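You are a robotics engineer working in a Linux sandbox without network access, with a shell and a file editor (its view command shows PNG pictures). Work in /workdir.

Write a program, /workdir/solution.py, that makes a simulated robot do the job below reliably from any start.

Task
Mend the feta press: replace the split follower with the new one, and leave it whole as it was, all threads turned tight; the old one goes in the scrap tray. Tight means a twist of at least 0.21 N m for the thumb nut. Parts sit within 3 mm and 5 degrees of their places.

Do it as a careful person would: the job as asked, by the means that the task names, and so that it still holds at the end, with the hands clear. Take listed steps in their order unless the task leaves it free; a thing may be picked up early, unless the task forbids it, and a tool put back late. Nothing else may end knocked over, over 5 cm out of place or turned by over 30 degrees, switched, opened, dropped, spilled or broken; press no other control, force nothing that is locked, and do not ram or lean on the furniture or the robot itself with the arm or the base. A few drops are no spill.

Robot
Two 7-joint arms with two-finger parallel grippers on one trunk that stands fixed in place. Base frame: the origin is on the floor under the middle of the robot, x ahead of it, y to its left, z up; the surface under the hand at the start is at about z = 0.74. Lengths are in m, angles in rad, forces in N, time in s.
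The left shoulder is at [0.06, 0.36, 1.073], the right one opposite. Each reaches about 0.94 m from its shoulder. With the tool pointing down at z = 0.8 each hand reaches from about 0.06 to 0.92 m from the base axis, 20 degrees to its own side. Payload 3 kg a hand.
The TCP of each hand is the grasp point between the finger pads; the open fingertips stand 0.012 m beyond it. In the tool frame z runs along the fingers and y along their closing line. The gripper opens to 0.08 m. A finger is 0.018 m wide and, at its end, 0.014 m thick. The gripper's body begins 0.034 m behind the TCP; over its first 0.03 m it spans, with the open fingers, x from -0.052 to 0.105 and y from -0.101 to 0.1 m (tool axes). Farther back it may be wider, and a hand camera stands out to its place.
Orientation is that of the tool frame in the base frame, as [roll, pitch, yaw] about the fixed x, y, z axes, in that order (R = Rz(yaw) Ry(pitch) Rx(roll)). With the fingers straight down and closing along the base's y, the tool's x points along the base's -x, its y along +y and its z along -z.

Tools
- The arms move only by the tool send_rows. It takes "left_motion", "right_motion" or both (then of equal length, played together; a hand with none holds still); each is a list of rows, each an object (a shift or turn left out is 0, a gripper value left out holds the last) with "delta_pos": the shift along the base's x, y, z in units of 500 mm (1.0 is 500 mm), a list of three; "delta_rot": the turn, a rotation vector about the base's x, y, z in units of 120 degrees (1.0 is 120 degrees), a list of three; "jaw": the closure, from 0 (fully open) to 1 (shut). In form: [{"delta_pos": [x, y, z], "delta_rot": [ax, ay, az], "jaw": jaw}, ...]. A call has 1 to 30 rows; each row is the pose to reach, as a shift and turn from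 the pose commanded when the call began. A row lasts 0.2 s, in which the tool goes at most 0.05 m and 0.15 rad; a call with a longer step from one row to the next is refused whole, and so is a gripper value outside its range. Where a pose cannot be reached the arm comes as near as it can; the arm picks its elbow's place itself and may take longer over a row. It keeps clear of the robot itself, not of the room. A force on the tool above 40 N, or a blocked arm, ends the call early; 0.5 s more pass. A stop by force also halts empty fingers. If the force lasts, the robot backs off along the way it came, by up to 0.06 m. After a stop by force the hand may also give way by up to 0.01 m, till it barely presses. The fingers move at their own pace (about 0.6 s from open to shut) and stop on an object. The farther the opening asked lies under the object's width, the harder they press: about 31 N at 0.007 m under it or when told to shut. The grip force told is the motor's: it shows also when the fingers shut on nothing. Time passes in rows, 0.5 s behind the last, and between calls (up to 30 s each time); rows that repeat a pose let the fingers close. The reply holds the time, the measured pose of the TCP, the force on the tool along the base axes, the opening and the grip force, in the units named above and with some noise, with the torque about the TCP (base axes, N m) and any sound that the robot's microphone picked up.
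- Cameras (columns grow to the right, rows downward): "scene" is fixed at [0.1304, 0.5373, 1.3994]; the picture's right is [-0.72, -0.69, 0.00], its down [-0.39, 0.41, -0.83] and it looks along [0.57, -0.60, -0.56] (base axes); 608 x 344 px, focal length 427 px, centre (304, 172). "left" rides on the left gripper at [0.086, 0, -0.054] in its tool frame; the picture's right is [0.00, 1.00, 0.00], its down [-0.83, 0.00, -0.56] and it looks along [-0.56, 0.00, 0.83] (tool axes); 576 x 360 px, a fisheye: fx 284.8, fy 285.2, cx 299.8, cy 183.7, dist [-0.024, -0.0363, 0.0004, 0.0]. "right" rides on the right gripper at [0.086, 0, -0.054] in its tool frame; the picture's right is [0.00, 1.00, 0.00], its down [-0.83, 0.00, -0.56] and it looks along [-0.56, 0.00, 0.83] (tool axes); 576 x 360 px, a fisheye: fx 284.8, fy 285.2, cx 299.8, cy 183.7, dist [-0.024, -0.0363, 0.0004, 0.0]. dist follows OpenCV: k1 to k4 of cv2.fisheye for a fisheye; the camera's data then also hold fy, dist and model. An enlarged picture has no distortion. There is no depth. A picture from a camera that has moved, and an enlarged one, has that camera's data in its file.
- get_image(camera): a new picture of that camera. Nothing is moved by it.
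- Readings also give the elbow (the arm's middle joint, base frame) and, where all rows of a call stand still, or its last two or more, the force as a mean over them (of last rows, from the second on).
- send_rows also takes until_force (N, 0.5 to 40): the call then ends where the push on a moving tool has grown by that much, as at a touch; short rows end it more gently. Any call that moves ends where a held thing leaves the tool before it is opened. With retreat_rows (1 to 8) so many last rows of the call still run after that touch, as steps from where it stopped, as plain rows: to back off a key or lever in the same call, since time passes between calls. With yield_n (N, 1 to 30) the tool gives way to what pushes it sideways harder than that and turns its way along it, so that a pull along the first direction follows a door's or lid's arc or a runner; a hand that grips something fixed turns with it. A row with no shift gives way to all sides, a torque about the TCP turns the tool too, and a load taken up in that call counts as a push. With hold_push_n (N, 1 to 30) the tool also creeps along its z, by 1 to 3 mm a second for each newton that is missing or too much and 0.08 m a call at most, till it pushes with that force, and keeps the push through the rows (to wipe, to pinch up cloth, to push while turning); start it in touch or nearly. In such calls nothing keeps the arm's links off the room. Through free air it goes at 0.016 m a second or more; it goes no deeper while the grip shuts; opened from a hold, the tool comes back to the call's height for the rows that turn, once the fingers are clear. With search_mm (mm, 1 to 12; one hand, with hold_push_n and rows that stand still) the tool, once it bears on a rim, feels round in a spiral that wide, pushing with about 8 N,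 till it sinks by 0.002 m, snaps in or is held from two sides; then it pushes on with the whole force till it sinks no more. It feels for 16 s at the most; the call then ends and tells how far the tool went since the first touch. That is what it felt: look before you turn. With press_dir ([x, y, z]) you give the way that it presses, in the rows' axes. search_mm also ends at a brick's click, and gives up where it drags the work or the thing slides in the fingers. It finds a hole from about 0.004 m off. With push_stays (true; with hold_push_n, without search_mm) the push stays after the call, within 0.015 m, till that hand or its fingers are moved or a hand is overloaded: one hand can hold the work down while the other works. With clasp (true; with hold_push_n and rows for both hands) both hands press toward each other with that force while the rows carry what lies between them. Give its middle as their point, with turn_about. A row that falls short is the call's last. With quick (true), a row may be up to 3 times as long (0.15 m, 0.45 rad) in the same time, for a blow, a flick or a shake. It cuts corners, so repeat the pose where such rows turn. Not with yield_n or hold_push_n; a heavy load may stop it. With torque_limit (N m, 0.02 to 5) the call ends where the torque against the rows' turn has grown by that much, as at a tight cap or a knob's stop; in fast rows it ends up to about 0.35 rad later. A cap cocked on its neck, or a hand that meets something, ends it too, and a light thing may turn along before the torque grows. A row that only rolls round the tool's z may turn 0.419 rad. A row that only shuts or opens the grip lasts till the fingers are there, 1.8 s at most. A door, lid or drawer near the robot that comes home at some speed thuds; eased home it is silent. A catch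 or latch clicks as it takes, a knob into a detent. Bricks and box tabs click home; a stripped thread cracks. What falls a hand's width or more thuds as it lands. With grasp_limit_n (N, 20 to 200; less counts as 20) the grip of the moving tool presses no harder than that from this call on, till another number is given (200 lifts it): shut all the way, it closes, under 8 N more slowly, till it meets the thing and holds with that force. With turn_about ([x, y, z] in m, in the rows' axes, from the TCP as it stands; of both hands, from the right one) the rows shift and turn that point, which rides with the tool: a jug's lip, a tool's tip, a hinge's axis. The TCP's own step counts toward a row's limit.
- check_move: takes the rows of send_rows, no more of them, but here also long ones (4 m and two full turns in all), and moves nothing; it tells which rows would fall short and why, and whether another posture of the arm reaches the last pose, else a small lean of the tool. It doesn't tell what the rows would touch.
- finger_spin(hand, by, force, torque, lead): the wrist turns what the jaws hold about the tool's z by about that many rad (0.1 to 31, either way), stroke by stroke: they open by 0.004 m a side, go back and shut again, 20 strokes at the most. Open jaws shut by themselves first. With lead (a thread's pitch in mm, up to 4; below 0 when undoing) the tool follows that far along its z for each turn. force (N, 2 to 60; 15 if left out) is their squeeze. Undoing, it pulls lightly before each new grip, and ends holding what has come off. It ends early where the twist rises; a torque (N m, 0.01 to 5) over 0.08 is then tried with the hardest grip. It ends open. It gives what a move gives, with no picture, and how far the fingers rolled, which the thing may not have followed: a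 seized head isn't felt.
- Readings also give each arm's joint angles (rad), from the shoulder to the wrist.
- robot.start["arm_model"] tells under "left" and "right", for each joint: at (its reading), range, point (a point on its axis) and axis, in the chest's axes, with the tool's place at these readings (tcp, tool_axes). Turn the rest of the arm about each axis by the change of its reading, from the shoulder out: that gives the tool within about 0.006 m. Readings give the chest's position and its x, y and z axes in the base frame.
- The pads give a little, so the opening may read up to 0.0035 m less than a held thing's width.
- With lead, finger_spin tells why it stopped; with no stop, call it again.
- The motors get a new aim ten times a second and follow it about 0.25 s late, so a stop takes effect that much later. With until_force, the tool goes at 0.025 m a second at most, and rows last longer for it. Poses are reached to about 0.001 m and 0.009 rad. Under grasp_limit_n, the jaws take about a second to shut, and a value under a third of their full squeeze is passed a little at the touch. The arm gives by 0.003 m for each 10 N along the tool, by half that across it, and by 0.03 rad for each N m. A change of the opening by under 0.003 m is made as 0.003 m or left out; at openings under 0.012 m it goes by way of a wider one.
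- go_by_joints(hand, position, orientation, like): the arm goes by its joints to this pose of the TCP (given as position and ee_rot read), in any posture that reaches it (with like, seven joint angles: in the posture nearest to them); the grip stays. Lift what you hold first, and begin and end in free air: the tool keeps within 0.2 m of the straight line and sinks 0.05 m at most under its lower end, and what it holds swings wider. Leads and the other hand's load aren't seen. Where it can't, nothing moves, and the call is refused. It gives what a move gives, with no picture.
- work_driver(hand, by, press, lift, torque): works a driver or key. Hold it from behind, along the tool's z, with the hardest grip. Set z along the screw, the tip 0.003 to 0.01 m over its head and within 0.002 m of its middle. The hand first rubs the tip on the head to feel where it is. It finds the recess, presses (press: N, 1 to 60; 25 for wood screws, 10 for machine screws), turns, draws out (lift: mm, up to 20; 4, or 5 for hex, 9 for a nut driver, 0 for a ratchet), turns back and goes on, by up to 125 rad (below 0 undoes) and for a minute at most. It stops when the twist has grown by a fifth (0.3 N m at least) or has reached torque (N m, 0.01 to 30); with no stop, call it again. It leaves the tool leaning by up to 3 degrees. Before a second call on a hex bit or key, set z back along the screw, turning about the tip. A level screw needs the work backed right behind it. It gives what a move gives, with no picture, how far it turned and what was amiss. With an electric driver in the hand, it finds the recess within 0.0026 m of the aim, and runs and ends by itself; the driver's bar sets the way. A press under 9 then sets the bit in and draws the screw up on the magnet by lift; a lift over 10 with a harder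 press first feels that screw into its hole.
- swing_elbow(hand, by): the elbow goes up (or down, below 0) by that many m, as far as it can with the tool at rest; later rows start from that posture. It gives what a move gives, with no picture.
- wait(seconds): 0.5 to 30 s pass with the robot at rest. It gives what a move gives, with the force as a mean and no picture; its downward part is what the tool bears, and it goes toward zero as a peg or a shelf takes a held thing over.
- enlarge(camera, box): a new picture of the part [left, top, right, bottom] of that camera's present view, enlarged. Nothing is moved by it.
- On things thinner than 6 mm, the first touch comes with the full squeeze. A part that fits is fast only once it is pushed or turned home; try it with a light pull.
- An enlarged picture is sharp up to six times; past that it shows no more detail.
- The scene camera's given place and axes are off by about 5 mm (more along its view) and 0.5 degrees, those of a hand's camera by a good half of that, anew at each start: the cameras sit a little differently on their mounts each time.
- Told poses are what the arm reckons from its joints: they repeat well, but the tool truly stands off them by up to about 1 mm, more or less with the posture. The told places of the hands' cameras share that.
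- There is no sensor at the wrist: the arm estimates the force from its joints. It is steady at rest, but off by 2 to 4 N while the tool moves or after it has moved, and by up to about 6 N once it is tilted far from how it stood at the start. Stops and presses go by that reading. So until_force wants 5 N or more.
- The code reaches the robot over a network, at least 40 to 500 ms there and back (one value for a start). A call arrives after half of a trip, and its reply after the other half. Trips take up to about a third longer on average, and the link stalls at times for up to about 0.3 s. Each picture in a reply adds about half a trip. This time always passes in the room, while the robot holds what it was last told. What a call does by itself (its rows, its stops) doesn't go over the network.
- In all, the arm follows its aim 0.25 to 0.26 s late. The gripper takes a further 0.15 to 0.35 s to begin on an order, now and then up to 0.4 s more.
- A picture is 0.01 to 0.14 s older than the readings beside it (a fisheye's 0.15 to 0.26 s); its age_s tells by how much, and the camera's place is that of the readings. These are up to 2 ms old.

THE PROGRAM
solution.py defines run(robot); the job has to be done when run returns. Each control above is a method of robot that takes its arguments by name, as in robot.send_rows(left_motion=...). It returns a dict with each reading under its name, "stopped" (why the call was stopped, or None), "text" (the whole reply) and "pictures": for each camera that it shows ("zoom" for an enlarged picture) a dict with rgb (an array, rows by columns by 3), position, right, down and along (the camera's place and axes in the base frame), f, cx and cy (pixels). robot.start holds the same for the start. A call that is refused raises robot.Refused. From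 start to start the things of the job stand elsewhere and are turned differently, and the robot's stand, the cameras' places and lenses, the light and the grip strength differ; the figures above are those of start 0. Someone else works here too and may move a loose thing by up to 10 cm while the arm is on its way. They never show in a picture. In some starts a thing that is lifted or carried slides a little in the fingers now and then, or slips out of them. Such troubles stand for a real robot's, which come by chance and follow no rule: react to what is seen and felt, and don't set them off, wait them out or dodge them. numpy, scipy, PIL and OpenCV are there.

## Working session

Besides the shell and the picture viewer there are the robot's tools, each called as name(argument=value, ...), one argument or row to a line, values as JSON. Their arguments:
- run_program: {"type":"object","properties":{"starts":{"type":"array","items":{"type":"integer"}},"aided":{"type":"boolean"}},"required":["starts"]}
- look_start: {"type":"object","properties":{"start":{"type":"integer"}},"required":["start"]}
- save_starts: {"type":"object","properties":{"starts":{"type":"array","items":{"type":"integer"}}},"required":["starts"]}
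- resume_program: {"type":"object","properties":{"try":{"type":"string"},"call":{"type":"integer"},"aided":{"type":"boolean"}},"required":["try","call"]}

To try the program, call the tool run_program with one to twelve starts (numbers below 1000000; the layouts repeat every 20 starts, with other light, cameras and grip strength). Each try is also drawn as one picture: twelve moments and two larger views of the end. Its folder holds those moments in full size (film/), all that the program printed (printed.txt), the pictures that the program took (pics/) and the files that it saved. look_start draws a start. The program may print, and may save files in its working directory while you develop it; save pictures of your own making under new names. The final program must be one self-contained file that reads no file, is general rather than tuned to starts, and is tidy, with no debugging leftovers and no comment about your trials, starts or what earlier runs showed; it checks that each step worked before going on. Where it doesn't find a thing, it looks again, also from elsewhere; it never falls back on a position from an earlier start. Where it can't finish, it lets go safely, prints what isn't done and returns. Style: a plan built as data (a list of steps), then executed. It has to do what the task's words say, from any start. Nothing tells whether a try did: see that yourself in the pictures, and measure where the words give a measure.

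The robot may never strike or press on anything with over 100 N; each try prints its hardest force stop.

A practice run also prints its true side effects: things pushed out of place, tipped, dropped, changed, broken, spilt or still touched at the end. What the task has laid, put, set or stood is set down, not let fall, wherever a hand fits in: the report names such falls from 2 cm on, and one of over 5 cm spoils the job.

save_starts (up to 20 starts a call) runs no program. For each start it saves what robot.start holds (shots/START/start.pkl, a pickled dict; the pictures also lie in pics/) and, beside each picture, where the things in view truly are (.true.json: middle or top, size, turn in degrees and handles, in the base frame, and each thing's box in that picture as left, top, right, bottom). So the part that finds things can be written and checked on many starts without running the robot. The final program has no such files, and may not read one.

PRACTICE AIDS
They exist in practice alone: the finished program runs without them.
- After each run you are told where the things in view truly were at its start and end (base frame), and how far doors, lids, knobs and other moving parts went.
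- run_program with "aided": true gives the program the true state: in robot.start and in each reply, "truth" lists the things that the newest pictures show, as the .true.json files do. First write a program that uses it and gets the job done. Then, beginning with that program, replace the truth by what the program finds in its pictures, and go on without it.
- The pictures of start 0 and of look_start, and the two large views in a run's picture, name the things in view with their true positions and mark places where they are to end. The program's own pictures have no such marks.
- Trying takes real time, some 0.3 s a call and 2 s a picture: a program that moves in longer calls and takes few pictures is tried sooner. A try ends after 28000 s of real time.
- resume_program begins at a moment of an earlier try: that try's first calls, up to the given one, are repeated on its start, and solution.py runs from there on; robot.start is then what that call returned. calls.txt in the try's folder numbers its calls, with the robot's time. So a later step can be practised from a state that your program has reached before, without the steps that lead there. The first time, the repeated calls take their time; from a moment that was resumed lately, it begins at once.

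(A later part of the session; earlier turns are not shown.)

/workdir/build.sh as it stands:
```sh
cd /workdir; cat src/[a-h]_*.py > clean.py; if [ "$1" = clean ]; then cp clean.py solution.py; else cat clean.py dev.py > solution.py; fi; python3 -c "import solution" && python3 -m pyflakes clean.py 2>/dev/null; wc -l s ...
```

```bash
cd /workdir && sed -n 1,330p src/g_job.py
```

```text
# ---------------------------------------------------------------- the work

PITCH = 1.25 * MM
STROKE = 5 * np.pi / 4
NUT_OPENING = NUT.width + 12 * MM
TIGHT = 0.21
TOUCH = 6
HOOP_PLAY = 1.1 * MM
YAWS = np.arange(-3.6, 1.05, 0.1)
LEANS = (-0.45, -0.2, 0.0, 0.25, 0.5, 0.8, 0.95, 1.1)
BAR_HOLDS = MM * np.array([0, -15, 15, -30, 30, -45, 45, -60, 60, -80, 80])
SETTING_LEANS = (-0.45, 0.8)
CALIBRATION_VIEWS = [(2.1, 0.025, 0), (0.7, 0.025, 0), (-0.7, 0.025, 0), (-2.1, 0.025, 0),
                     (-1.0, 0.08, 0.04), (1.0, 0.14, -0.04)]
LOOKOUTS = [(0, 0, 0), (0, 0, -1.6), (0, 0, 0.9), (0, 0, -3.0), (0, 1, 0), (0, -1, 0), (-1, 0, -1.6), (-1, 1, -1.6),
            (-1, -1, -1.6), (1, 0, 0), (1, 1, 0), (1, -1, 0), (0, 2, 0), (0, -2, 0), (-2, 0, -2.4)]
PROBES = [(0, 0), (-1, 0), (1, 0), (0, 1), (0, -1), (0, 0), (-2, 0), (2, 0),
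          (1.4, 1.4), (-1.4, -1.4), (1.4, -1.4), (-1.4, 1.4)]


class Job:
    def __init__(self, robot):
        self.scene = Scene()
        self.arms = {hand: Arm(robot, hand) for hand in SIDES}
        self.arm = self.arms["left"]
        self.blocked_places, self.blocked_grips = [], []

    # -------- getting about

    def cruise(self, arm):
        """The least height of the TCP at which the hand and its load pass over everything."""
        return self.scene.top + 0.02 + max(FINGERTIP, arm.held.kind.grip if arm.held else 0)

    def travel(self, arm, target, opening=None):
        """Go up, across and down to the target."""
        turning = np.linalg.norm(rotvec(target.R @ arm.aim.R.T)) > 0.1
        if turning or gap(arm.aim.p, target.p) > 0.015:
            if arm.aim.p[2] < self.cruise(arm) - MM:
                arm.rise(self.cruise(arm) - arm.aim.p[2])
            if target.p[2] < self.cruise(arm) - MM:
                arm.move(Pose(at_height(target.p, self.cruise(arm)), target.R), opening)
                opening = None
        arm.move(target, opening)

    def rest(self, arm):
        home = Pose(np.array([0.42, arm.side * 0.46, 1.05]), down())
        if arm.strained:
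            arm.go(Pose(at_height(arm.aim.p, home.p[2]), arm.aim.R))
            arm.unwind(home)
        elif gap(arm.aim.p, home.p) > 0.01:
            self.travel(arm, home)

    def use(self, arm):
        """Make room for this arm."""
        for other in self.arms.values():
            if other is not arm:
                self.rest(other)
        self.arm = arm
        return arm

    def nearest(self, *points):
        return min(self.arms.values(), key=lambda arm: max(arm.stretch(point) for point in points))

    # -------- choosing how to hold the hand

    @staticmethod
    def wide(thing):
        return thing.kind.width + 0.02

    def room(self, thing, tool, shut=False):
        """How far the hand, shut or open for this thing, stays from all others on its way down to this pose."""
        return self.scene.clearance(tool(hand_points(0.0 if shut else self.wide(thing))), thing)

    def merit(self, arm, thing, tool, shut=False):
        """How well the hand works at this pose: with room round it, its wrist in reach and not wound up."""
        room, yaw = self.room(thing, tool, shut), arm.side * heading(tool)
        strain = max(0.0, gap(tool(-0.2 * UP), arm.shoulder) - REACH) + (1.05 < yaw < 2.6)
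        strain += tool(hand_points(0))[:, 2].min() < TABLE - 2 * MM
        return 50 * min(room, 0.002) + 10 * min(room, 0.005) + min(room, 0.02) - 0.003 * abs(yaw) - 10 * strain

    def grip_pose(self, thing, yaw, lean=0.0, ledge=0.0, along=0.0):
        """The tool's pose, near this yaw, for holding the thing with the fingertips over the ground and a ledge on it.

        Long things are taken across, the bar so far along from its middle; a nut or spacer that lies on its side
        may also be taken by its ends.
        """
        lengthwise = thing.pose.R[:, 1 if thing.kind is BAR else 2]
        if np.hypot(*lengthwise[:2]) > TOPPLED:
            period = np.pi / 2 if thing.kind in (NUT, SPACER) else np.pi
            yaw += wrap(np.arctan2(lengthwise[1], lengthwise[0]) - yaw, period)
        point = thing.pose([0, along, thing.kind.grip])
        lowest = self.scene.floor(point, thing) + FINGERTIP * np.cos(lean) + (9 * abs(np.sin(lean)) + 1.5) * MM
        return Pose(at_height(point, max(point[2], lowest + ledge)), down(yaw, lean))

    def best_grip(self, arm, thing):
        """The attitude to take the thing at: low, midway and along its axis, as far as there is room for that."""
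        def merit(attitude):
            tool = self.grip_pose(thing, *attitude)
            askew = np.arccos(np.clip(-tool.R[:, 2] @ thing.pose.R[:, 2], -1, 1))
            failures = sum(gap(tool.p, failed.p) < 0.02 and tool.p[2] < failed.p[2] + 5 * MM
                           and np.linalg.norm(rotvec(tool.R @ failed.R.T)) < 0.3 for failed in self.blocked_grips)
            return self.merit(arm, thing, tool) - 0.1 * askew - 0.1 * failures - 15 * attitude[2] - abs(attitude[3])

        yaws = np.unique([round(heading(self.grip_pose(thing, arm.side * yaw)), 4) for yaw in YAWS])
        leans, ledges = ([0.0], [0.0]) if thing.seated else (LEANS, [0.0, BOARD.height])
        holds = BAR_HOLDS if thing.kind is BAR and not thing.seated else [0.0]
        return max(grid(yaws, leans, ledges, holds), key=merit)

    @staticmethod
    def carrying(arm, place, yaw):
        """The tool's pose, near this yaw, that stands the held thing at the place, as upright as the hand can."""
        kind, (x, y, z) = arm.held.kind, arm.grip.R[:, 2]
        rotation = down(yaw)
        if abs(y) < 0.7 and (z > 0 or np.hypot(x, y) > (0.005 if kind is BAR else 0.025)):
            lean = np.clip(np.arctan2(x, -z), *SETTING_LEANS)
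            rotation = rotation @ spin([-y, 0, 0]) @ spin([0, lean, 0])
        if kind is BAR:
            rotation = turn(wrap(place.yaw - Pose(place.p, rotation @ arm.grip.R).yaw, np.pi)) @ rotation
        return Pose(place.p + kind.shape.depth(rotation @ arm.grip.R) * UP - rotation @ arm.grip.p, rotation)

    def best_yaw(self, arm, place):
        """The yaw at which to put the held thing at the place."""
        tools = [self.carrying(arm, place, yaw) for yaw in arm.side * YAWS]
        return heading(max(tools, key=lambda tool: self.merit(arm, arm.held, tool)))

    # -------- finding things

    def find(self, arm, thing):
        """Look for a thing that isn't where it was thought to be, from one place after another."""
        scene = self.scene
        if thing.seated:
            self.find(arm, scene.base)
            if scene.gauge(arm, thing, reach=0.025) or thing.name not in scene.parts:
                return
        behind = -0.03 if arm.held and arm.held.kind is FOLLOWER else 0.06
        last, reach = thing.pose, 0.18 if thing.tumbled else 0.13
        for ahead, aside, wound in LOOKOUTS:
            centre, yaw = last.p + 0.16 * np.array([ahead, aside, 0]), arm.side * wound
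            lookout = arm.within_reach(at_height(centre - turn(yaw)[:, 0] * behind, self.cruise(arm) + 0.06))
            self.travel(arm, Pose(lookout, down(yaw)), None if arm.held else FULL_OPENING)
            if scene.seek(arm, thing, centre, reach, last.yaw) and (not thing.astray or self.verify(arm, thing)):
                thing.seated = False
                return
            thing.pose = last
        thing.astray = True
        raise Trouble(f"the {thing.name} was not found")

    def verify(self, arm, thing):
        """Is the fallen thing at the same place when it is seen from nearer by?"""
        middle = thing.middle
        self.hover(arm, at_height(middle, self.scene.top), [-0.03, 0, 0.04], arm.yaw)
        return self.scene.identify(arm, thing, thing.pose) and gap(middle, thing.middle) < 0.01

    def stays(self, arm, thing):
        """Look at the thing: is it still where the hand is making for?"""
        before = thing.pose.p
        if not self.scene.gauge(arm, thing):
            self.find(arm, thing)
            return False
        return gap(before, thing.pose.p) < 4 * MM

    def hover(self, arm, point, offset, yaw):
        """Go to where the point lies at this offset in the tool's frame, as nearly as the arm reaches."""
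        self.travel(arm, Pose(arm.within_reach(point - down(yaw) @ offset), down(yaw)))

    def sight(self, arm, thing, offset, yaw):
        """Measure a thing with its top at this offset from the tool, until it keeps its place."""
        for _ in range(5):
            self.hover(arm, thing.pose(thing.kind.height * UP), offset, yaw)
            if self.stays(arm, thing):
                return thing.pose.p
        raise Trouble(f"the {thing.name} could not be measured")

    # -------- taking and setting down

    def approach(self, arm, thing):
        """Bring the open fingers round the thing, following it if it has been moved."""
        for count in range(6):
            if arm.stretch(thing.pose.p) > REACH + 0.02:
                raise Trouble(f"the {thing.name} is out of the {arm.hand} hand's reach")
            attitude = self.best_grip(arm, thing)
            tool = self.grip_pose(thing, *attitude)
            room, failures = self.room(thing, tool), sum(gap(tool.p, other.p) < 0.02 for other in self.blocked_grips)
            if thing.kind in (NUT, SPACER) and not thing.seated and (room < 0 or failures > 1) and count % 3 < 2:
                self.rake(arm, thing)
                continue
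            over = tool.shifted((thing.kind.height - thing.kind.grip + 0.04) * UP)
            cramped = thing.astray or room < 3 * MM
            self.travel(arm, Pose(at_height(over.p, self.cruise(arm)), over.R) if cramped else over, self.wide(thing))
            stopped = cramped and arm.go(over, step=0.005, until_force=10)
            if not stopped and not self.stays(arm, thing):
                continue
            if stopped or arm.go(self.grip_pose(thing, *attitude), step=0.005, until_force=8):
                self.blocked_grips.append(tool)
                arm.rise(0.03)
            elif self.stays(arm, thing):
                arm.settle(self.grip_pose(thing, *attitude), 0.6 * MM)
                return
            else:
                arm.rise(0.04)
        raise Trouble(f"the fingers did not get round the {thing.name}")

    def rake(self, arm, thing):
        """Draw a small thing that the fingers cannot get round toward open ground, under their shut tips."""
        middle, floor = thing.middle, self.scene.floor(thing.middle, thing)
        foot, top = at_height(middle, floor + 3 * MM), at_height(middle, 2 * middle[2] - floor)

        def openness(way):
            rooms = [self.scene.clearance(foot + [share * way], thing) for share in (0.4, 0.8, 1.2, 2.0)]
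            return min(rooms) + 0.3 * rooms[-1]

        def merit(tool):
            return min(self.merit(arm, thing, pose, True) for pose in (tool, tool.shifted(way))) + 0.05 * tool.tilt

        way = max((turn(angle) @ [0.03, 0, 0] for angle in np.arange(16) * np.pi / 8), key=openness)
        tool = max((Pose(top - down(yaw, lean) @ [-9 * MM * np.sign(lean), 0, FINGERTIP], down(yaw, lean))
                    for yaw, lean in grid(arm.side * YAWS, LEANS)), key=merit)
        self.travel(arm, Pose(at_height(tool.p, self.cruise(arm)), tool.R), 0.0)
        arm.go(tool.shifted(8 * MM * UP), step=0.005, until_force=10)
        if self.lower(arm, tool, beyond=8 * MM) < 6 * MM:
            arm.go(arm.aim.shifted(-1.5 * MM * UP))
            arm.go(arm.aim.shifted(way), step=3 * MM, until_force=15)
        arm.rise(0.03, step=0.01)
        thing.astray = True
        self.find(arm, thing)

    @staticmethod
    def grasp(arm, thing):
        """Shut the fingers on the thing; returns its pose in the tool."""
        arm.fingers(0, grasp_limit_n=200)
        kind, grip = thing.kind, arm.tool.inverse() * thing.pose
        by_its_ends = abs(grip.R[1, 2]) > 0.7
        if abs(arm.opening - (kind.height if by_its_ends else kind.width)) > 4 * MM:
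            raise Trouble(f"the fingers missed the {thing.name}")
        return grip.shifted([0, -grip((kind.height / 2 if by_its_ends else kind.grip) * UP)[1], 0])

    def pick(self, arm, thing):
        """Take the thing and lift it clear."""
        fitted = gap(thing.pose.p, self.scene.landing_of(thing).p) < 0.01
        if fitted and thing.kind is NUT:
            arm.grip = self.unscrew(arm, thing)
        else:
            self.approach(arm, thing)
            arm.grip = self.grasp(arm, thing)
        arm.held = thing
        thing.seated = thing.astray = thing.fell = False
        if fitted:
            arm.rise(max(0.0, self.entry(thing) + 0.008 - (arm.tool * arm.grip).p[2]), step=0.006)
        arm.rise(0.015, step=0.01)
        self.check_hold(arm)

    def check_hold(self, arm):
        if not self.scene.gauge_held(arm):
            arm.pause()
            raise Trouble(f"the {arm.held.name} is not in the hand as it should be")

    @staticmethod
    def lower(arm, target, step=2 * MM, force=TOUCH, beyond=3 * MM):
        """Lower the held thing until it bears; returns how far above the target that was."""
        arm.go(target.shifted(-beyond * UP), step=step, until_force=force)
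        return arm.tool.p[2] - target.p[2]

    def release(self, arm):
        thing, arm.held = arm.held, None
        thing.pose, thing.astray = arm.tool * arm.grip, True
        arm.fingers(self.wide(thing) - 4 * MM)
        arm.rise(thing.kind.height - thing.kind.grip + 0.04, step=0.02)

    def set_down(self, arm, place):
        thing, yaw = arm.held, self.best_yaw(arm, place)
        self.travel(arm, self.carrying(arm, place, yaw).shifted(0.03 * UP))
        self.scene.gauge_held(arm)
        target = self.carrying(arm, place, yaw)
        arm.go(target.shifted(8 * MM * UP), step=0.005, until_force=8)
        if not any(self.lower(arm, target) < 5 * MM for _ in range(2)):
            self.blocked_places.append(place.p)
            raise Trouble(f"something is in the way under the {thing.name}")
        self.release(arm)
        if thing.pose.tilt > TOPPLED or not self.scene.gauge(arm, thing):
            raise Trouble(f"the {thing.name} is not yet seen to stand upright")
        thing.astray = False

    def berth(self, arm):
        """A free place for the held thing on the table in front of the board."""
        thing, board = arm.held, self.scene.board.pose
        front = BOARD.shape.solids[0].half[0] + 0.04 + np.min(thing.kind.shape.solids[0].half)
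        wish = np.clip(board.inverse()(self.scene.base.pose.p)[1] + thing.berth, -0.3, 0.34)
        outline = thing.kind.shape.outline(Pose(np.zeros(3)), -UP)[0]
        for nearer, aside in sorted(grid(np.arange(0, 0.11, 0.02), np.arange(-0.3, 0.31, 0.02)), key=np.linalg.norm):
            place = board * Pose(np.array([-front - nearer, wish + aside, 0.0]))
            if (arm.stretch(place.p) < REACH - 0.02 and all(gap(place.p, p) > 0.05 for p in self.blocked_places)
                    and self.scene.clearance(place(outline), thing) > 0.03
                    and self.room(thing, self.carrying(arm, place, self.best_yaw(arm, place))) > 0.012):
                return place
        raise Trouble(f"there is no free place for the {thing.name}")

    def fetch(self, thing, goal):
        """Get the thing squarely into a hand that reaches the goal, by way of the table if need be."""
        for _ in range(3):
            arm = self.nearest(thing.pose.p, goal)
            if max(arm.stretch(thing.pose.p), arm.stretch(goal)) > REACH:
                arm, thing.berth = self.nearest(thing.pose.p), 0.0
            self.pick(self.use(arm), thing)
            if arm.stretch(goal) <= REACH and arm.grip.tilt > np.pi - 0.15 and abs(arm.grip.p[0]) < 0.012:
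                return arm
            self.set_down(arm, self.berth(arm))
        raise Trouble(f"the {thing.name} cannot be brought to its place")

    # -------- fitting parts

    def entry(self, thing):
        """The height at which the part's foot meets the hoop or the studs."""
        return self.scene.base.pose.p[2] + (self.scene.hoop.seat[2] + HOOP.height if thing.kind is FOLLOWER
                                            else BASE.height)

    def measure_base(self, arm, offsets, yaw):
        """Fix the press's pose by its two studs, each seen at its offset from the tool."""
        scene = self.scene
        left, right = [self.sight(arm, stud, offset, yaw) for stud, offset in zip(scene.studs.values(), offsets)]
        if abs(gap(left, right) - 2 * STUD_SPAN * MM) > 2.5 * MM:
            raise Trouble("the press was moved between the looks at its studs")
        scene.put(scene.base, Pose(at_height((left + right) / 2, scene.base.pose.p[2]),
                                   turn(np.arctan2(right[0] - left[0], left[1] - right[1]))))

    def measure_seat(self, arm, thing, yaw):
        """Where the held part has to go, from a look at the hoop or the studs beside it."""
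        scene, above = self.scene, self.cruise(arm) - self.entry(thing)
        if thing.kind is FOLLOWER:
```

```bash
cd /workdir && sed -n 331,610p src/g_job.py; cat src/h_plan.py; cat dev.py
```

```text
            return Pose(self.sight(arm, scene.hoop, [0.05, 0, above], yaw))
        if thing.kind is BAR:
            self.measure_base(arm, [[0.03, np.sign(down(yaw)[0, 1]) * 0.045, above]] * 2, yaw)
            return scene.seat_of(thing)
        stud = min(scene.studs.values(), key=lambda stud: gap(stud.seat, thing.seat))
        tip = self.sight(arm, stud, [0, 0, thing.kind.grip + 0.022], yaw)
        return Pose(at_height(tip, scene.landing_of(thing).p[2]))

    def insert(self, arm, seat, yaw):
        """Lower the held part into its seat; where it lands on the rim, try a little to the side."""
        thing = arm.held
        depth = self.entry(thing) - seat.p[2]
        for probe in PROBES:
            self.check_hold(arm)
            target = self.carrying(arm, seat.shifted(turn(yaw) @ [*probe, 0] * 1.2 * MM), yaw)
            over = target.shifted((depth + 3 * MM) * UP)
            if gap(arm.aim.p, over.p) > 5 * MM:
                arm.move(Pose(at_height(over.p, arm.aim.p[2]), over.R))
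            arm.settle(over)
            arm.go(target.shifted(max(0, depth - 8 * MM) * UP), step=MM, until_force=TOUCH)
            left = arm.tool.p[2] - target.p[2]
            for force in (TOUCH, 10):
                if 2 * MM < left < depth - 2.5 * MM:
                    left = self.lower(arm, target, 3 * MM, force, 0.0 if thing.kind is SPACER else 3 * MM)
            if left <= 2 * MM:
                return
            arm.move(Pose(at_height(arm.aim.p, over.p[2]), arm.aim.R), step=0.006)
        raise Trouble(f"the {thing.name} does not go into its place")

    def nudge(self, arm, follower, miss, hoop_miss):
        """Slide the follower back by its miss, by way of the point at which it draws the hoop back by the hoop's."""
        self.approach(arm, follower)
        middle, grip = follower.pose.p - miss, self.grasp(arm, follower)
        centred = arm.tool.shifted(at_height(middle - (arm.tool * grip).p, 0))
        arm.go(centred, step=2 * MM, until_force=10)
        arm.settle(centred.shifted(-HOOP_PLAY * hoop_miss / max(MM, np.linalg.norm(hoop_miss))))
        arm.settle(centred)
        arm.fingers(self.wide(follower))
        arm.rise(0.04, step=0.02)

    # -------- turning nuts

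    def ring(self, arm, nut, wound):
        """Stand the open fingers round the nut, the wrist wound so far from its middle; returns the nut's rise.

        Small misses are left alone, since the loose press would follow every correction.
        """
        for _ in range(4):
            if gap(arm.tool.p, nut.pose.p) > 5 * MM or arm.tool.p[2] > nut.pose.p[2] + 0.025:
                self.approach(arm, nut)
            if arm.roll(arm.middle_yaw + wound - arm.yaw, opening=NUT_OPENING):
                raise Trouble(f"the hand was stopped while going round the {nut.name}")
            if self.stays(arm, nut):
                miss = nut.pose(NUT.grip * UP) - arm.tool.p
                if np.linalg.norm(miss) > 2.2 * MM:
                    arm.move(arm.aim.shifted(0.7 * miss))
                return nut.pose.p[2] - self.scene.seat_of(nut).p[2]
        raise Trouble(f"the {nut.name} does not keep its place")

    @staticmethod
    def stroke(arm, by, opening=None, **options):
        """Turn the nut, following the thread."""
        return arm.roll(by, by * PITCH / (2 * np.pi), opening, **options)

    @staticmethod
    def unclasp(arm):
        """Open the fingers round the nut, and shift the hand the way that the nut drew it."""
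        drawn = arm.read("force")
        arm.fingers(NUT_OPENING)
        pull = at_height(drawn - arm.read("force"), 0)
        if np.linalg.norm(pull) > 3:
            arm.move(arm.aim.shifted(np.clip(pull, -8, 8) * 0.25 * MM))

    def unscrew(self, arm, nut):
        """Turn the nut past the end of its thread, till a light pull finds it free; returns its pose in the tool."""
        spare = 0
        for _ in range(20):
            wound = -STROKE / 2 if spare > 0 else np.clip(-arm.middle_yaw, -1.0, 1.0)
            spare = 2 if self.ring(arm, nut, wound) < THREAD_LENGTH - 0.8 * MM else spare - 1
            grip = self.grasp(arm, nut)
            if spare < 0:
                gripped, slack = arm.aim, arm.steady("force")
                arm.rise(4 * MM, step=2 * MM)
                if slack - arm.steady("force") < 5:
                    return grip
                arm.move(gripped)
                spare = 1
            self.stroke(arm, STROKE / 2 - wound)
            self.unclasp(arm)
        raise Trouble(f"the {nut.name} does not come off its thread")

    def wring(self, arm):
        """Turn the nut on in small steps, till it bears twice the tight twist or its corners part the fingers.

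        Much more twist would turn the loose press along. Returns the twist that the nut bore at the end.
        """
        slack = arm.steady("wrist_torque")
        arm.fingers(0, grasp_limit_n=200)
        narrowest, twists = arm.opening, [0.0]
        for count in range(40):
            self.stroke(arm, -0.08 if twists[-1] < 1.5 * TIGHT else -0.04)
            twists.append(arm.read("wrist_torque")[2] - slack)
            narrowest = min(narrowest, arm.opening)
            if count and (np.mean(twists[-2:]) > 2 * TIGHT or arm.opening > narrowest + 0.45 * MM):
                break
        self.unclasp(arm)
        return np.mean(twists[-2:]) + (slack - arm.steady("wrist_torque")) / 2

    # -------- the steps of the plan

    def survey(self):
        scene = self.scene
        for spread, height in ((0.2, 1.1), (0.16, 1.2), (0.3, 1.05)):
            for arm in self.arms.values():
                self.travel(arm, Pose(np.array([0.45, arm.side * spread, height]), down()), FULL_OPENING)
            for arm in self.arms.values():
                if scene.board.pose is None:
                    scene.seek(arm, scene.board, np.array([0.62, 0, TABLE]), (0.14, 0.26), spread=0.25)
            if scene.board.pose is None:
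                continue
            wanted = [(scene.base, "left right", (0.1, 0.25)), (scene.tray, "left right", (0.13, 0.35)),
                      (scene.parts["new follower"], "right left", (0.15, 0.35))]
            for thing, hands, reach in wanted:
                for hand in hands.split():
                    if thing.pose is None:
                        scene.seek(self.arms[hand], thing, scene.board.pose.p, reach, scene.board.pose.yaw)
            if all(thing.pose is not None for thing, _, _ in wanted):
                return
        raise Trouble("the board, the press, the tray and the new follower were not all found")

    def calibrate(self, hand):
        """Find how the hand's camera sits on its mount, from views all round the nearer nut."""
        arm, nut = self.use(self.arms[hand]), self.scene.parts[f"{hand} nut"]
        self.sight(arm, nut, [0, 0, 0.04], 0.0)
        middle, crown = arm.middle_yaw, NUT.height * UP
        views, crowns = [], []
        for wound, height, aside in CALIBRATION_VIEWS:
            rotation = down(middle + wound)
            arm.move(Pose(nut.pose.p + crown - rotation @ [0, aside, height], rotation))
            seen = self.scene.measure(arm, nut, [Pose(nut.pose.p)], [0.01, 0.01, 0.01, 0, 0, 0], 0.015)
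            if seen:
                views.append(seen[0])
                crowns.append(seen[1].pose.p + crown)
        if len(views) < len(CALIBRATION_VIEWS) - 1:
            raise Trouble(f"the {nut.name} was not seen from all sides")
        nut.pose = Pose(arm.calibrate(views, crowns, self.scene.seat_of(nut).p[2] + NUT.height) - crown)
        self.scene.gauge(arm, self.scene.base)

    def take_off(self, name):
        thing = self.scene.parts[name]
        if thing.seated:
            arm = self.use(self.nearest(thing.pose.p))
            self.pick(arm, thing)
            self.set_down(arm, self.berth(arm))

    def scrap(self, name):
        thing, tray = self.scene.parts[name], self.scene.tray
        arm = self.fetch(thing, tray.pose.p)
        self.sight(arm, tray, [0.04, 0, self.cruise(arm) - tray.pose.p[2] - TRAY.height], 0.0)
        self.set_down(arm, Pose(at_height(tray.pose.p, self.scene.floor(tray.pose.p, thing))))
        if not self.scene.gauge(arm, tray) or gap(tray.pose.p, thing.pose.p) > 0.022:
            raise Trouble(f"the {name} is not in the tray")

    def put_on(self, name):
        scene, thing = self.scene, self.scene.parts[name]
        if thing.seated:
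            return
        arm = self.fetch(thing, scene.seat_of(thing).p)
        yaw = self.best_yaw(arm, scene.seat_of(thing))
        self.insert(arm, self.measure_seat(arm, thing, yaw), yaw)
        self.release(arm)
        if not self.confirm_seat(arm, thing, thing.pose):
            raise Trouble(f"the {name} does not sit in its place")

    def confirm_seat(self, arm, thing, guess):
        """Look whether the part sits in its place on the press, and note it."""
        thing.seated = True
        thing.seated = self.scene.gauge(arm, thing, guess) and self.scene.sits(thing)
        thing.astray = not thing.seated
        return thing.seated

    def centre(self, name):
        """See from above that the follower and the loose hoop stand midway between the studs, or bring them there."""
        scene, follower = self.scene, self.scene.parts[name]
        self.put_on(name)
        arm = self.use(self.nearest(follower.pose.p))
        for allowed in (1.2, 1.4, 1.8, 2.2, 2.6):
            offsets = [[0.03, side * STUD_SPAN * MM, 0.08] for side in SIDES.values()]
            self.measure_base(arm, offsets, scene.base.pose.yaw)
            if not (scene.gauge(arm, scene.hoop, reach=0.025) and scene.gauge(arm, follower, scene.hoop.pose)):
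                follower.seated, follower.astray = False, True
                raise Trouble(f"the {name} is not seen in the hoop")
            misses = [at_height(part.pose.p - scene.base.pose.p, 0) for part in (follower, scene.hoop)]
            if np.linalg.norm(misses, axis=1).max() < allowed * MM:
                return
            self.nudge(arm, follower, *misses)
        raise Trouble(f"the {name} does not stay in the middle of the base")

    def run_down(self, name, short):
        """Screw the nut on until it stands so far short of its seat, by its height and by the way it has come."""
        nut = self.scene.parts[name]
        self.put_on(name)
        arm = self.use(self.nearest(nut.pose.p))
        for count in range(16):
            rise = self.ring(arm, nut, STROKE / 2)
            nut.summit = max(nut.summit, rise)
            if count == 5 and nut.summit - rise < 1.5 * MM:
                nut.seated = False
                break
            to_go = rise - (nut.summit - THREAD_LENGTH) / 2
            by = (to_go - short) / PITCH * 2 * np.pi
            stopped = by > 0 and self.stroke(arm, -min(by, STROKE), 0, grasp_limit_n=30, torque_limit=0.5)
            self.unclasp(arm)
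            if by < STROKE or (stopped and to_go < 2.5 * MM):
                return arm.rise(0.04)
        raise Trouble(f"the {name} does not run down its thread")

    def tighten(self, name):
        """Wring the nut until it has twice borne well over the twist that counts as tight."""
        nut = self.scene.parts[name]
        arm, firm = self.use(self.nearest(nut.pose.p)), 0
        for count in range(12):
            self.ring(arm, nut, STROKE / 2 - 0.3 * (count % 3))
            firm += self.wring(arm) > 1.5 * TIGHT
            if firm == 2:
                return arm.rise(0.04)
        raise Trouble(f"the {name} does not get tight")

    def withdraw(self):
        for arm in self.arms.values():
            self.rest(arm)

    # -------- when a step fails

    def recover(self):
        """Get the working hand clear and empty, and stand up whatever has fallen."""
        arm = self.arm
        arm.pause()
        if not arm.held:
            arm.go(arm.aim.shifted(max(0, self.cruise(arm) - arm.aim.p[2]) * UP), max(arm.opening, NUT_OPENING))
        if arm.strained:
            self.rest(arm)
        if arm.held:
            self.set_down(arm, self.berth(arm))
        for thing in self.scene.parts.values():
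            if thing.astray:
                self.retrieve(thing)

    def retrieve(self, thing):
        """Find a part that is astray and set it aside, turning it toward upright as far as the hand can lean.

        It is left alone only if it proves to sit in its place and was set down there.
        """
        scene, last = self.scene, thing.pose
        arm, landing = self.use(self.nearest(last.p)), scene.landing_of(thing)
        if gap(last.p, landing.p) < 0.1:
            self.hover(arm, at_height(landing.p, scene.top), [0, 0, 0.04], 0.0)
            if self.confirm_seat(arm, thing, landing) and not thing.fell:
                return
        if thing.pose is last:
            self.find(arm, thing)
            arm = self.use(self.nearest(thing.pose.p))
        self.pick(arm, thing)
        self.set_down(arm, self.berth(arm))

    def give_up(self):
        """Lower whatever the hand still holds until it bears, let go, and take the hands away."""
        arm = self.arm
        if arm.held:
            arm.go(Pose(at_height(arm.aim.p, TABLE), arm.aim.R), step=0.005, until_force=8)
            self.release(arm)
        self.withdraw()


# ---------------------------------------------------------------- the plan

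ATTEMPTS = 4
RECOVERIES = 8
PLAN = [
    ("find the press, the tray and the new follower", Job.survey),
    ("check the right hand's camera", Job.calibrate, "right"),
    ("check the left hand's camera", Job.calibrate, "left"),
    ("unscrew the left thumb nut", Job.take_off, "left nut"),
    ("unscrew the right thumb nut", Job.take_off, "right nut"),
    ("take off the right spacer", Job.take_off, "right spacer"),
    ("take off the left spacer", Job.take_off, "left spacer"),
    ("take off the crossbar", Job.take_off, "crossbar"),
    ("put the split follower in the scrap tray", Job.scrap, "split follower"),
    ("put the new follower in the hoop", Job.put_on, "new follower"),
    ("centre the follower and the hoop on the base", Job.centre, "new follower"),
    ("put the crossbar back", Job.put_on, "crossbar"),
    ("put the left spacer back", Job.put_on, "left spacer"),
    ("put the right spacer back", Job.put_on, "right spacer"),
    ("screw on the right thumb nut", Job.run_down, "right nut", 0.0),
    ("screw on the left thumb nut", Job.run_down, "left nut", 1.2 * MM),
    ("tighten the left thumb nut", Job.tighten, "left nut"),
    ("tighten the right thumb nut", Job.tighten, "right nut"),
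    ("take the hands away", Job.withdraw),
]


def attempt(robot, action, *arguments):
    """Try one action; says what went wrong, if anything did."""
    try:
        action(*arguments)
        return True
    except (Trouble, robot.Refused) as trouble:
        print(f"Trouble: {trouble}")
        return False


def carry_out(robot, job, action, arguments):
    """Do one step of the plan, tidying up and trying again where it fails."""
    for _ in range(ATTEMPTS):
        if attempt(robot, action, job, *arguments):
            return True
        if not any(attempt(robot, job.recover) for _ in range(RECOVERIES)):
            break
    return False


def run(robot):
    job = Job(robot)
    for index, (_, action, *arguments) in enumerate(PLAN):
        if not carry_out(robot, job, action, arguments):
            attempt(robot, job.give_up)
            print("Not done: " + "; ".join(step[0] for step in PLAN[index:]) + ".")
            return
    print("The press has its new follower and is tight again; the split one is in the scrap tray.")


# ================= development hooks
import pickle as _pk, time as _tm, traceback as _tb
_L=None; _N=[0]; _J=[None]; _TR=[None]
def _log(*a):
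    global _L
    if _L is None: _L=open('log.txt','w')
    j=_J[0]; t=max(x.reply['time'] for x in j.arms.values()) if j else 0
    print('%6.1f'%t,*a,file=_L,flush=True)
def _r(v,k=1000,d=1): return np.round(np.asarray(v)*k,d).tolist()
def _draw(view,shape,pose,screens,name,text):
    im=view.picture['rgb'][:,:,::-1].copy()
    if pose is not None:
        for u in view.project(shape.outline(pose,view.eye,screens)[0]): cv2.circle(im,tuple(np.clip(u*16,-1e6,1e6).astype(int).tolist()),18,(0,0,255),-1,cv2.LINE_AA,4)
    cv2.putText(im,text,(4,im.shape[0]-8),0,0.8,(0,255,0),2); cv2.imwrite(name+'.jpg',im,[1,80])
class _Rob:
    def __init__(s,r): s.r=r; s.start=r.start; s.Refused=r.Refused; s.n=0
    def __getattr__(s,k):
        def f(**kw):
            s.n+=1; o=getattr(s.r,k)(**kw)
            if o.get('truth'): _TR[0]=o['truth']
            h=[l for l in o['text'].split('\n') if 'heard' in l]
            if h: _log('   HEARD',h)
            return o
        return f
_init=Job.__init__
def _ji(s,robot): _init(s,_Rob(robot)); _J[0]=s
Job.__init__=_ji
_send=Arm.send
def _s(s,steps,opening=None,**kw):
    st=_send(s,steps,opening,**kw); t=s.tool
    _log('  #%d'%s.robot.n,s.hand[0],'n%d'%len(steps),'' if opening is None else 'o%.0f'%(opening*1000),_r(t.p),'y%.2f'%s.yaw,'e',_r(t.p-s.aim.p),'F',s.read('force').tolist(),'Tz',s.read('wrist_torque')[2],'w%.1f'%(s.opening*1000),'j7 %.2f'%s.read('joint angles')[6],('STOP '+st[:150]) if st else '')
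    return st
Arm.send=_s
_ref=View.refine; _last=[]
def _rf(v,shape,pose,freedom,slack,screens=(),axes=np.eye(3)):
    f=_ref(v,shape,pose,freedom,slack,screens,axes); _last.append((v,shape,f,screens)); return f
View.refine=_rf
_lc=Arm.look_closely; _lk=Arm.look; _V=[None]
def _lc2(s,*a): _V[0]=_lc(s,*a); return _V[0]
def _lk2(s): _V[0]=_lk(s); _V.append(_V[0]); return _V[0]
Arm.look_closely=_lc2; Arm.look=_lk2
_NAMES={'nut':'thumb nut','spacer':'nylon spacer','hoop':'cheese hoop','press':'press base','board':'press board'}
def _truth(thing,p):
    if not _TR[0]: return ''
    n=_NAMES.get(thing.name.split()[-1],thing.name); c=[t for t in _TR[0] if t['name']==n and 'centre' in t]
    if not c: return ''
    t=min(c,key=lambda t:gap(t['centre'],p)); return 'TRUE d%s tilt %s'%(_r(p-np.array(t['centre'])),t['tilt'])
def _dump(name,view,arm,thing,sc,**kw):
    _pk.dump(dict(pic=view.picture,mount=arm.mount,tool=(arm.tool.p,arm.tool.R),opening=arm.opening,thing=thing.name,truth=_TR[0],
        things={t.name:(t.pose.p,t.pose.R,t.seated) for t in [sc.board,sc.base,sc.tray,sc.hoop,*sc.studs.values(),*sc.parts.values()] if t.pose is not None},**kw),open(name+'.pkl','wb'))
_me=Scene.measure
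def _m(s,arm,thing,guesses,*a,**k):
    _last.clear(); r=_me(s,arm,thing,guesses,*a,**k); _N[0]+=1; name='%03d_%s_%s'%(_N[0],arm.hand[0],thing.name.replace(' ','_'))
    if not _last:
        _log(' GAUGE',name,'nothing')
        if _V[0] is not None: _draw(_V[0],None,None,(),name+'_X','none')
        return r
    v,sh,f,scr=max(_last,key=lambda x:x[2].score())
    _log(' GAUGE',name,'OK' if r else 'FAIL','%.2f/%.2f w%.2f'%(f.support,f.all_round,v.warmth(sh,f.pose)),_r(f.pose.p),'d',_r(f.pose.p-guesses[0].p),'yaw %.1f tilt %.1f'%(np.degrees(f.pose.yaw),np.degrees(f.pose.tilt)),
         ('grip %s'%_r(arm.tool.inverse()(f.pose.p))) if arm.held is thing else '',_truth(thing,f.pose(thing.kind.height/2*UP)))
    _draw(v,sh,f.pose,scr,name+('' if r else '_X'),'%.2f'%f.support)
    if f.support<0.6: _dump(name,v,arm,thing,s,guess=(guesses[0].p,guesses[0].R))
    return r
Scene.measure=_m
_se=Scene.seek
def _sk(s,arm,thing,centre,*a,**k):
    _N[0]+=1; name='%03d_%s_seek_%s'%(_N[0],arm.hand[0],thing.name.replace(' ','_')); t0=_tm.process_time()
    r=_se(s,arm,thing,centre,*a,**k); v=_V.pop()
    _log(' SEEK',name,r,_r(thing.pose.p) if r else '','cpu %.1f'%(_tm.process_time()-t0))
    _draw(v,s.shape_of(thing),thing.pose if r else None,(),name,str(r)); _dump(name,v,arm,thing,s,centre=centre)
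    return r
Scene.seek=_sk
_ca=Arm.calibrate
def _c(s,*a): r=_ca(s,*a); _log(' MOUNT',s.hand,_r(s.mount),_r(r)); return r
Arm.calibrate=_c
_wr=Job.wring
def _w(s,arm):
    r=_wr(s,arm); g=arm.robot.get_image(camera=arm.hand).get('truth') if r else None
    _log(' WRING %.2f'%r,[(t['centre'],t['yaw']) for t in (g or []) if t['name'] in('thumb nut','press base')])
    if r: print('wring %.2f'%r)
    return r
Job.wring=_w
_sy=Arm.steady
def _y(s,n): r=_sy(s,n); _log('   steady',n,'%.2f'%r); return r
Arm.steady=_y
_at=attempt
def attempt(robot,action,*a):
    _log('STEP',action.__name__,*a[1:])
    def act(*b):
        try: return action(*b)
        except Exception as e: _log('TROUBLE',repr(e)[:300], '' if isinstance(e,Trouble) else _tb.format_exc()); raise
    return _at(robot,act,*a)
_un=Arm.unwind
def _u(s,t): _un(s,t); _log(' UNWIND',_r(s.tool.p),s.read('joint angles').tolist())
Arm.unwind=_u
_mb=Job.measure_base
def _mb2(s,arm,*a):
    _mb(s,arm,*a); _log(' BASE',_r(s.scene.base.pose.p),'yaw %.1f'%np.degrees(s.scene.base.pose.yaw),_truth(s.scene.base,s.scene.base.pose.p))
Job.measure_base=_mb2
_nu=Job.nudge
def _nu2(s,arm,f,m,h):
    _log(' NUDGE',_r(m),_r(h)); print('nudge',_r(m[:2]),_r(h[:2])); _nu(s,arm,f,m,h)
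Job.nudge=_nu2
```

```bash
cd /workdir && sh build.sh
```

```text
1609 solution.py
```

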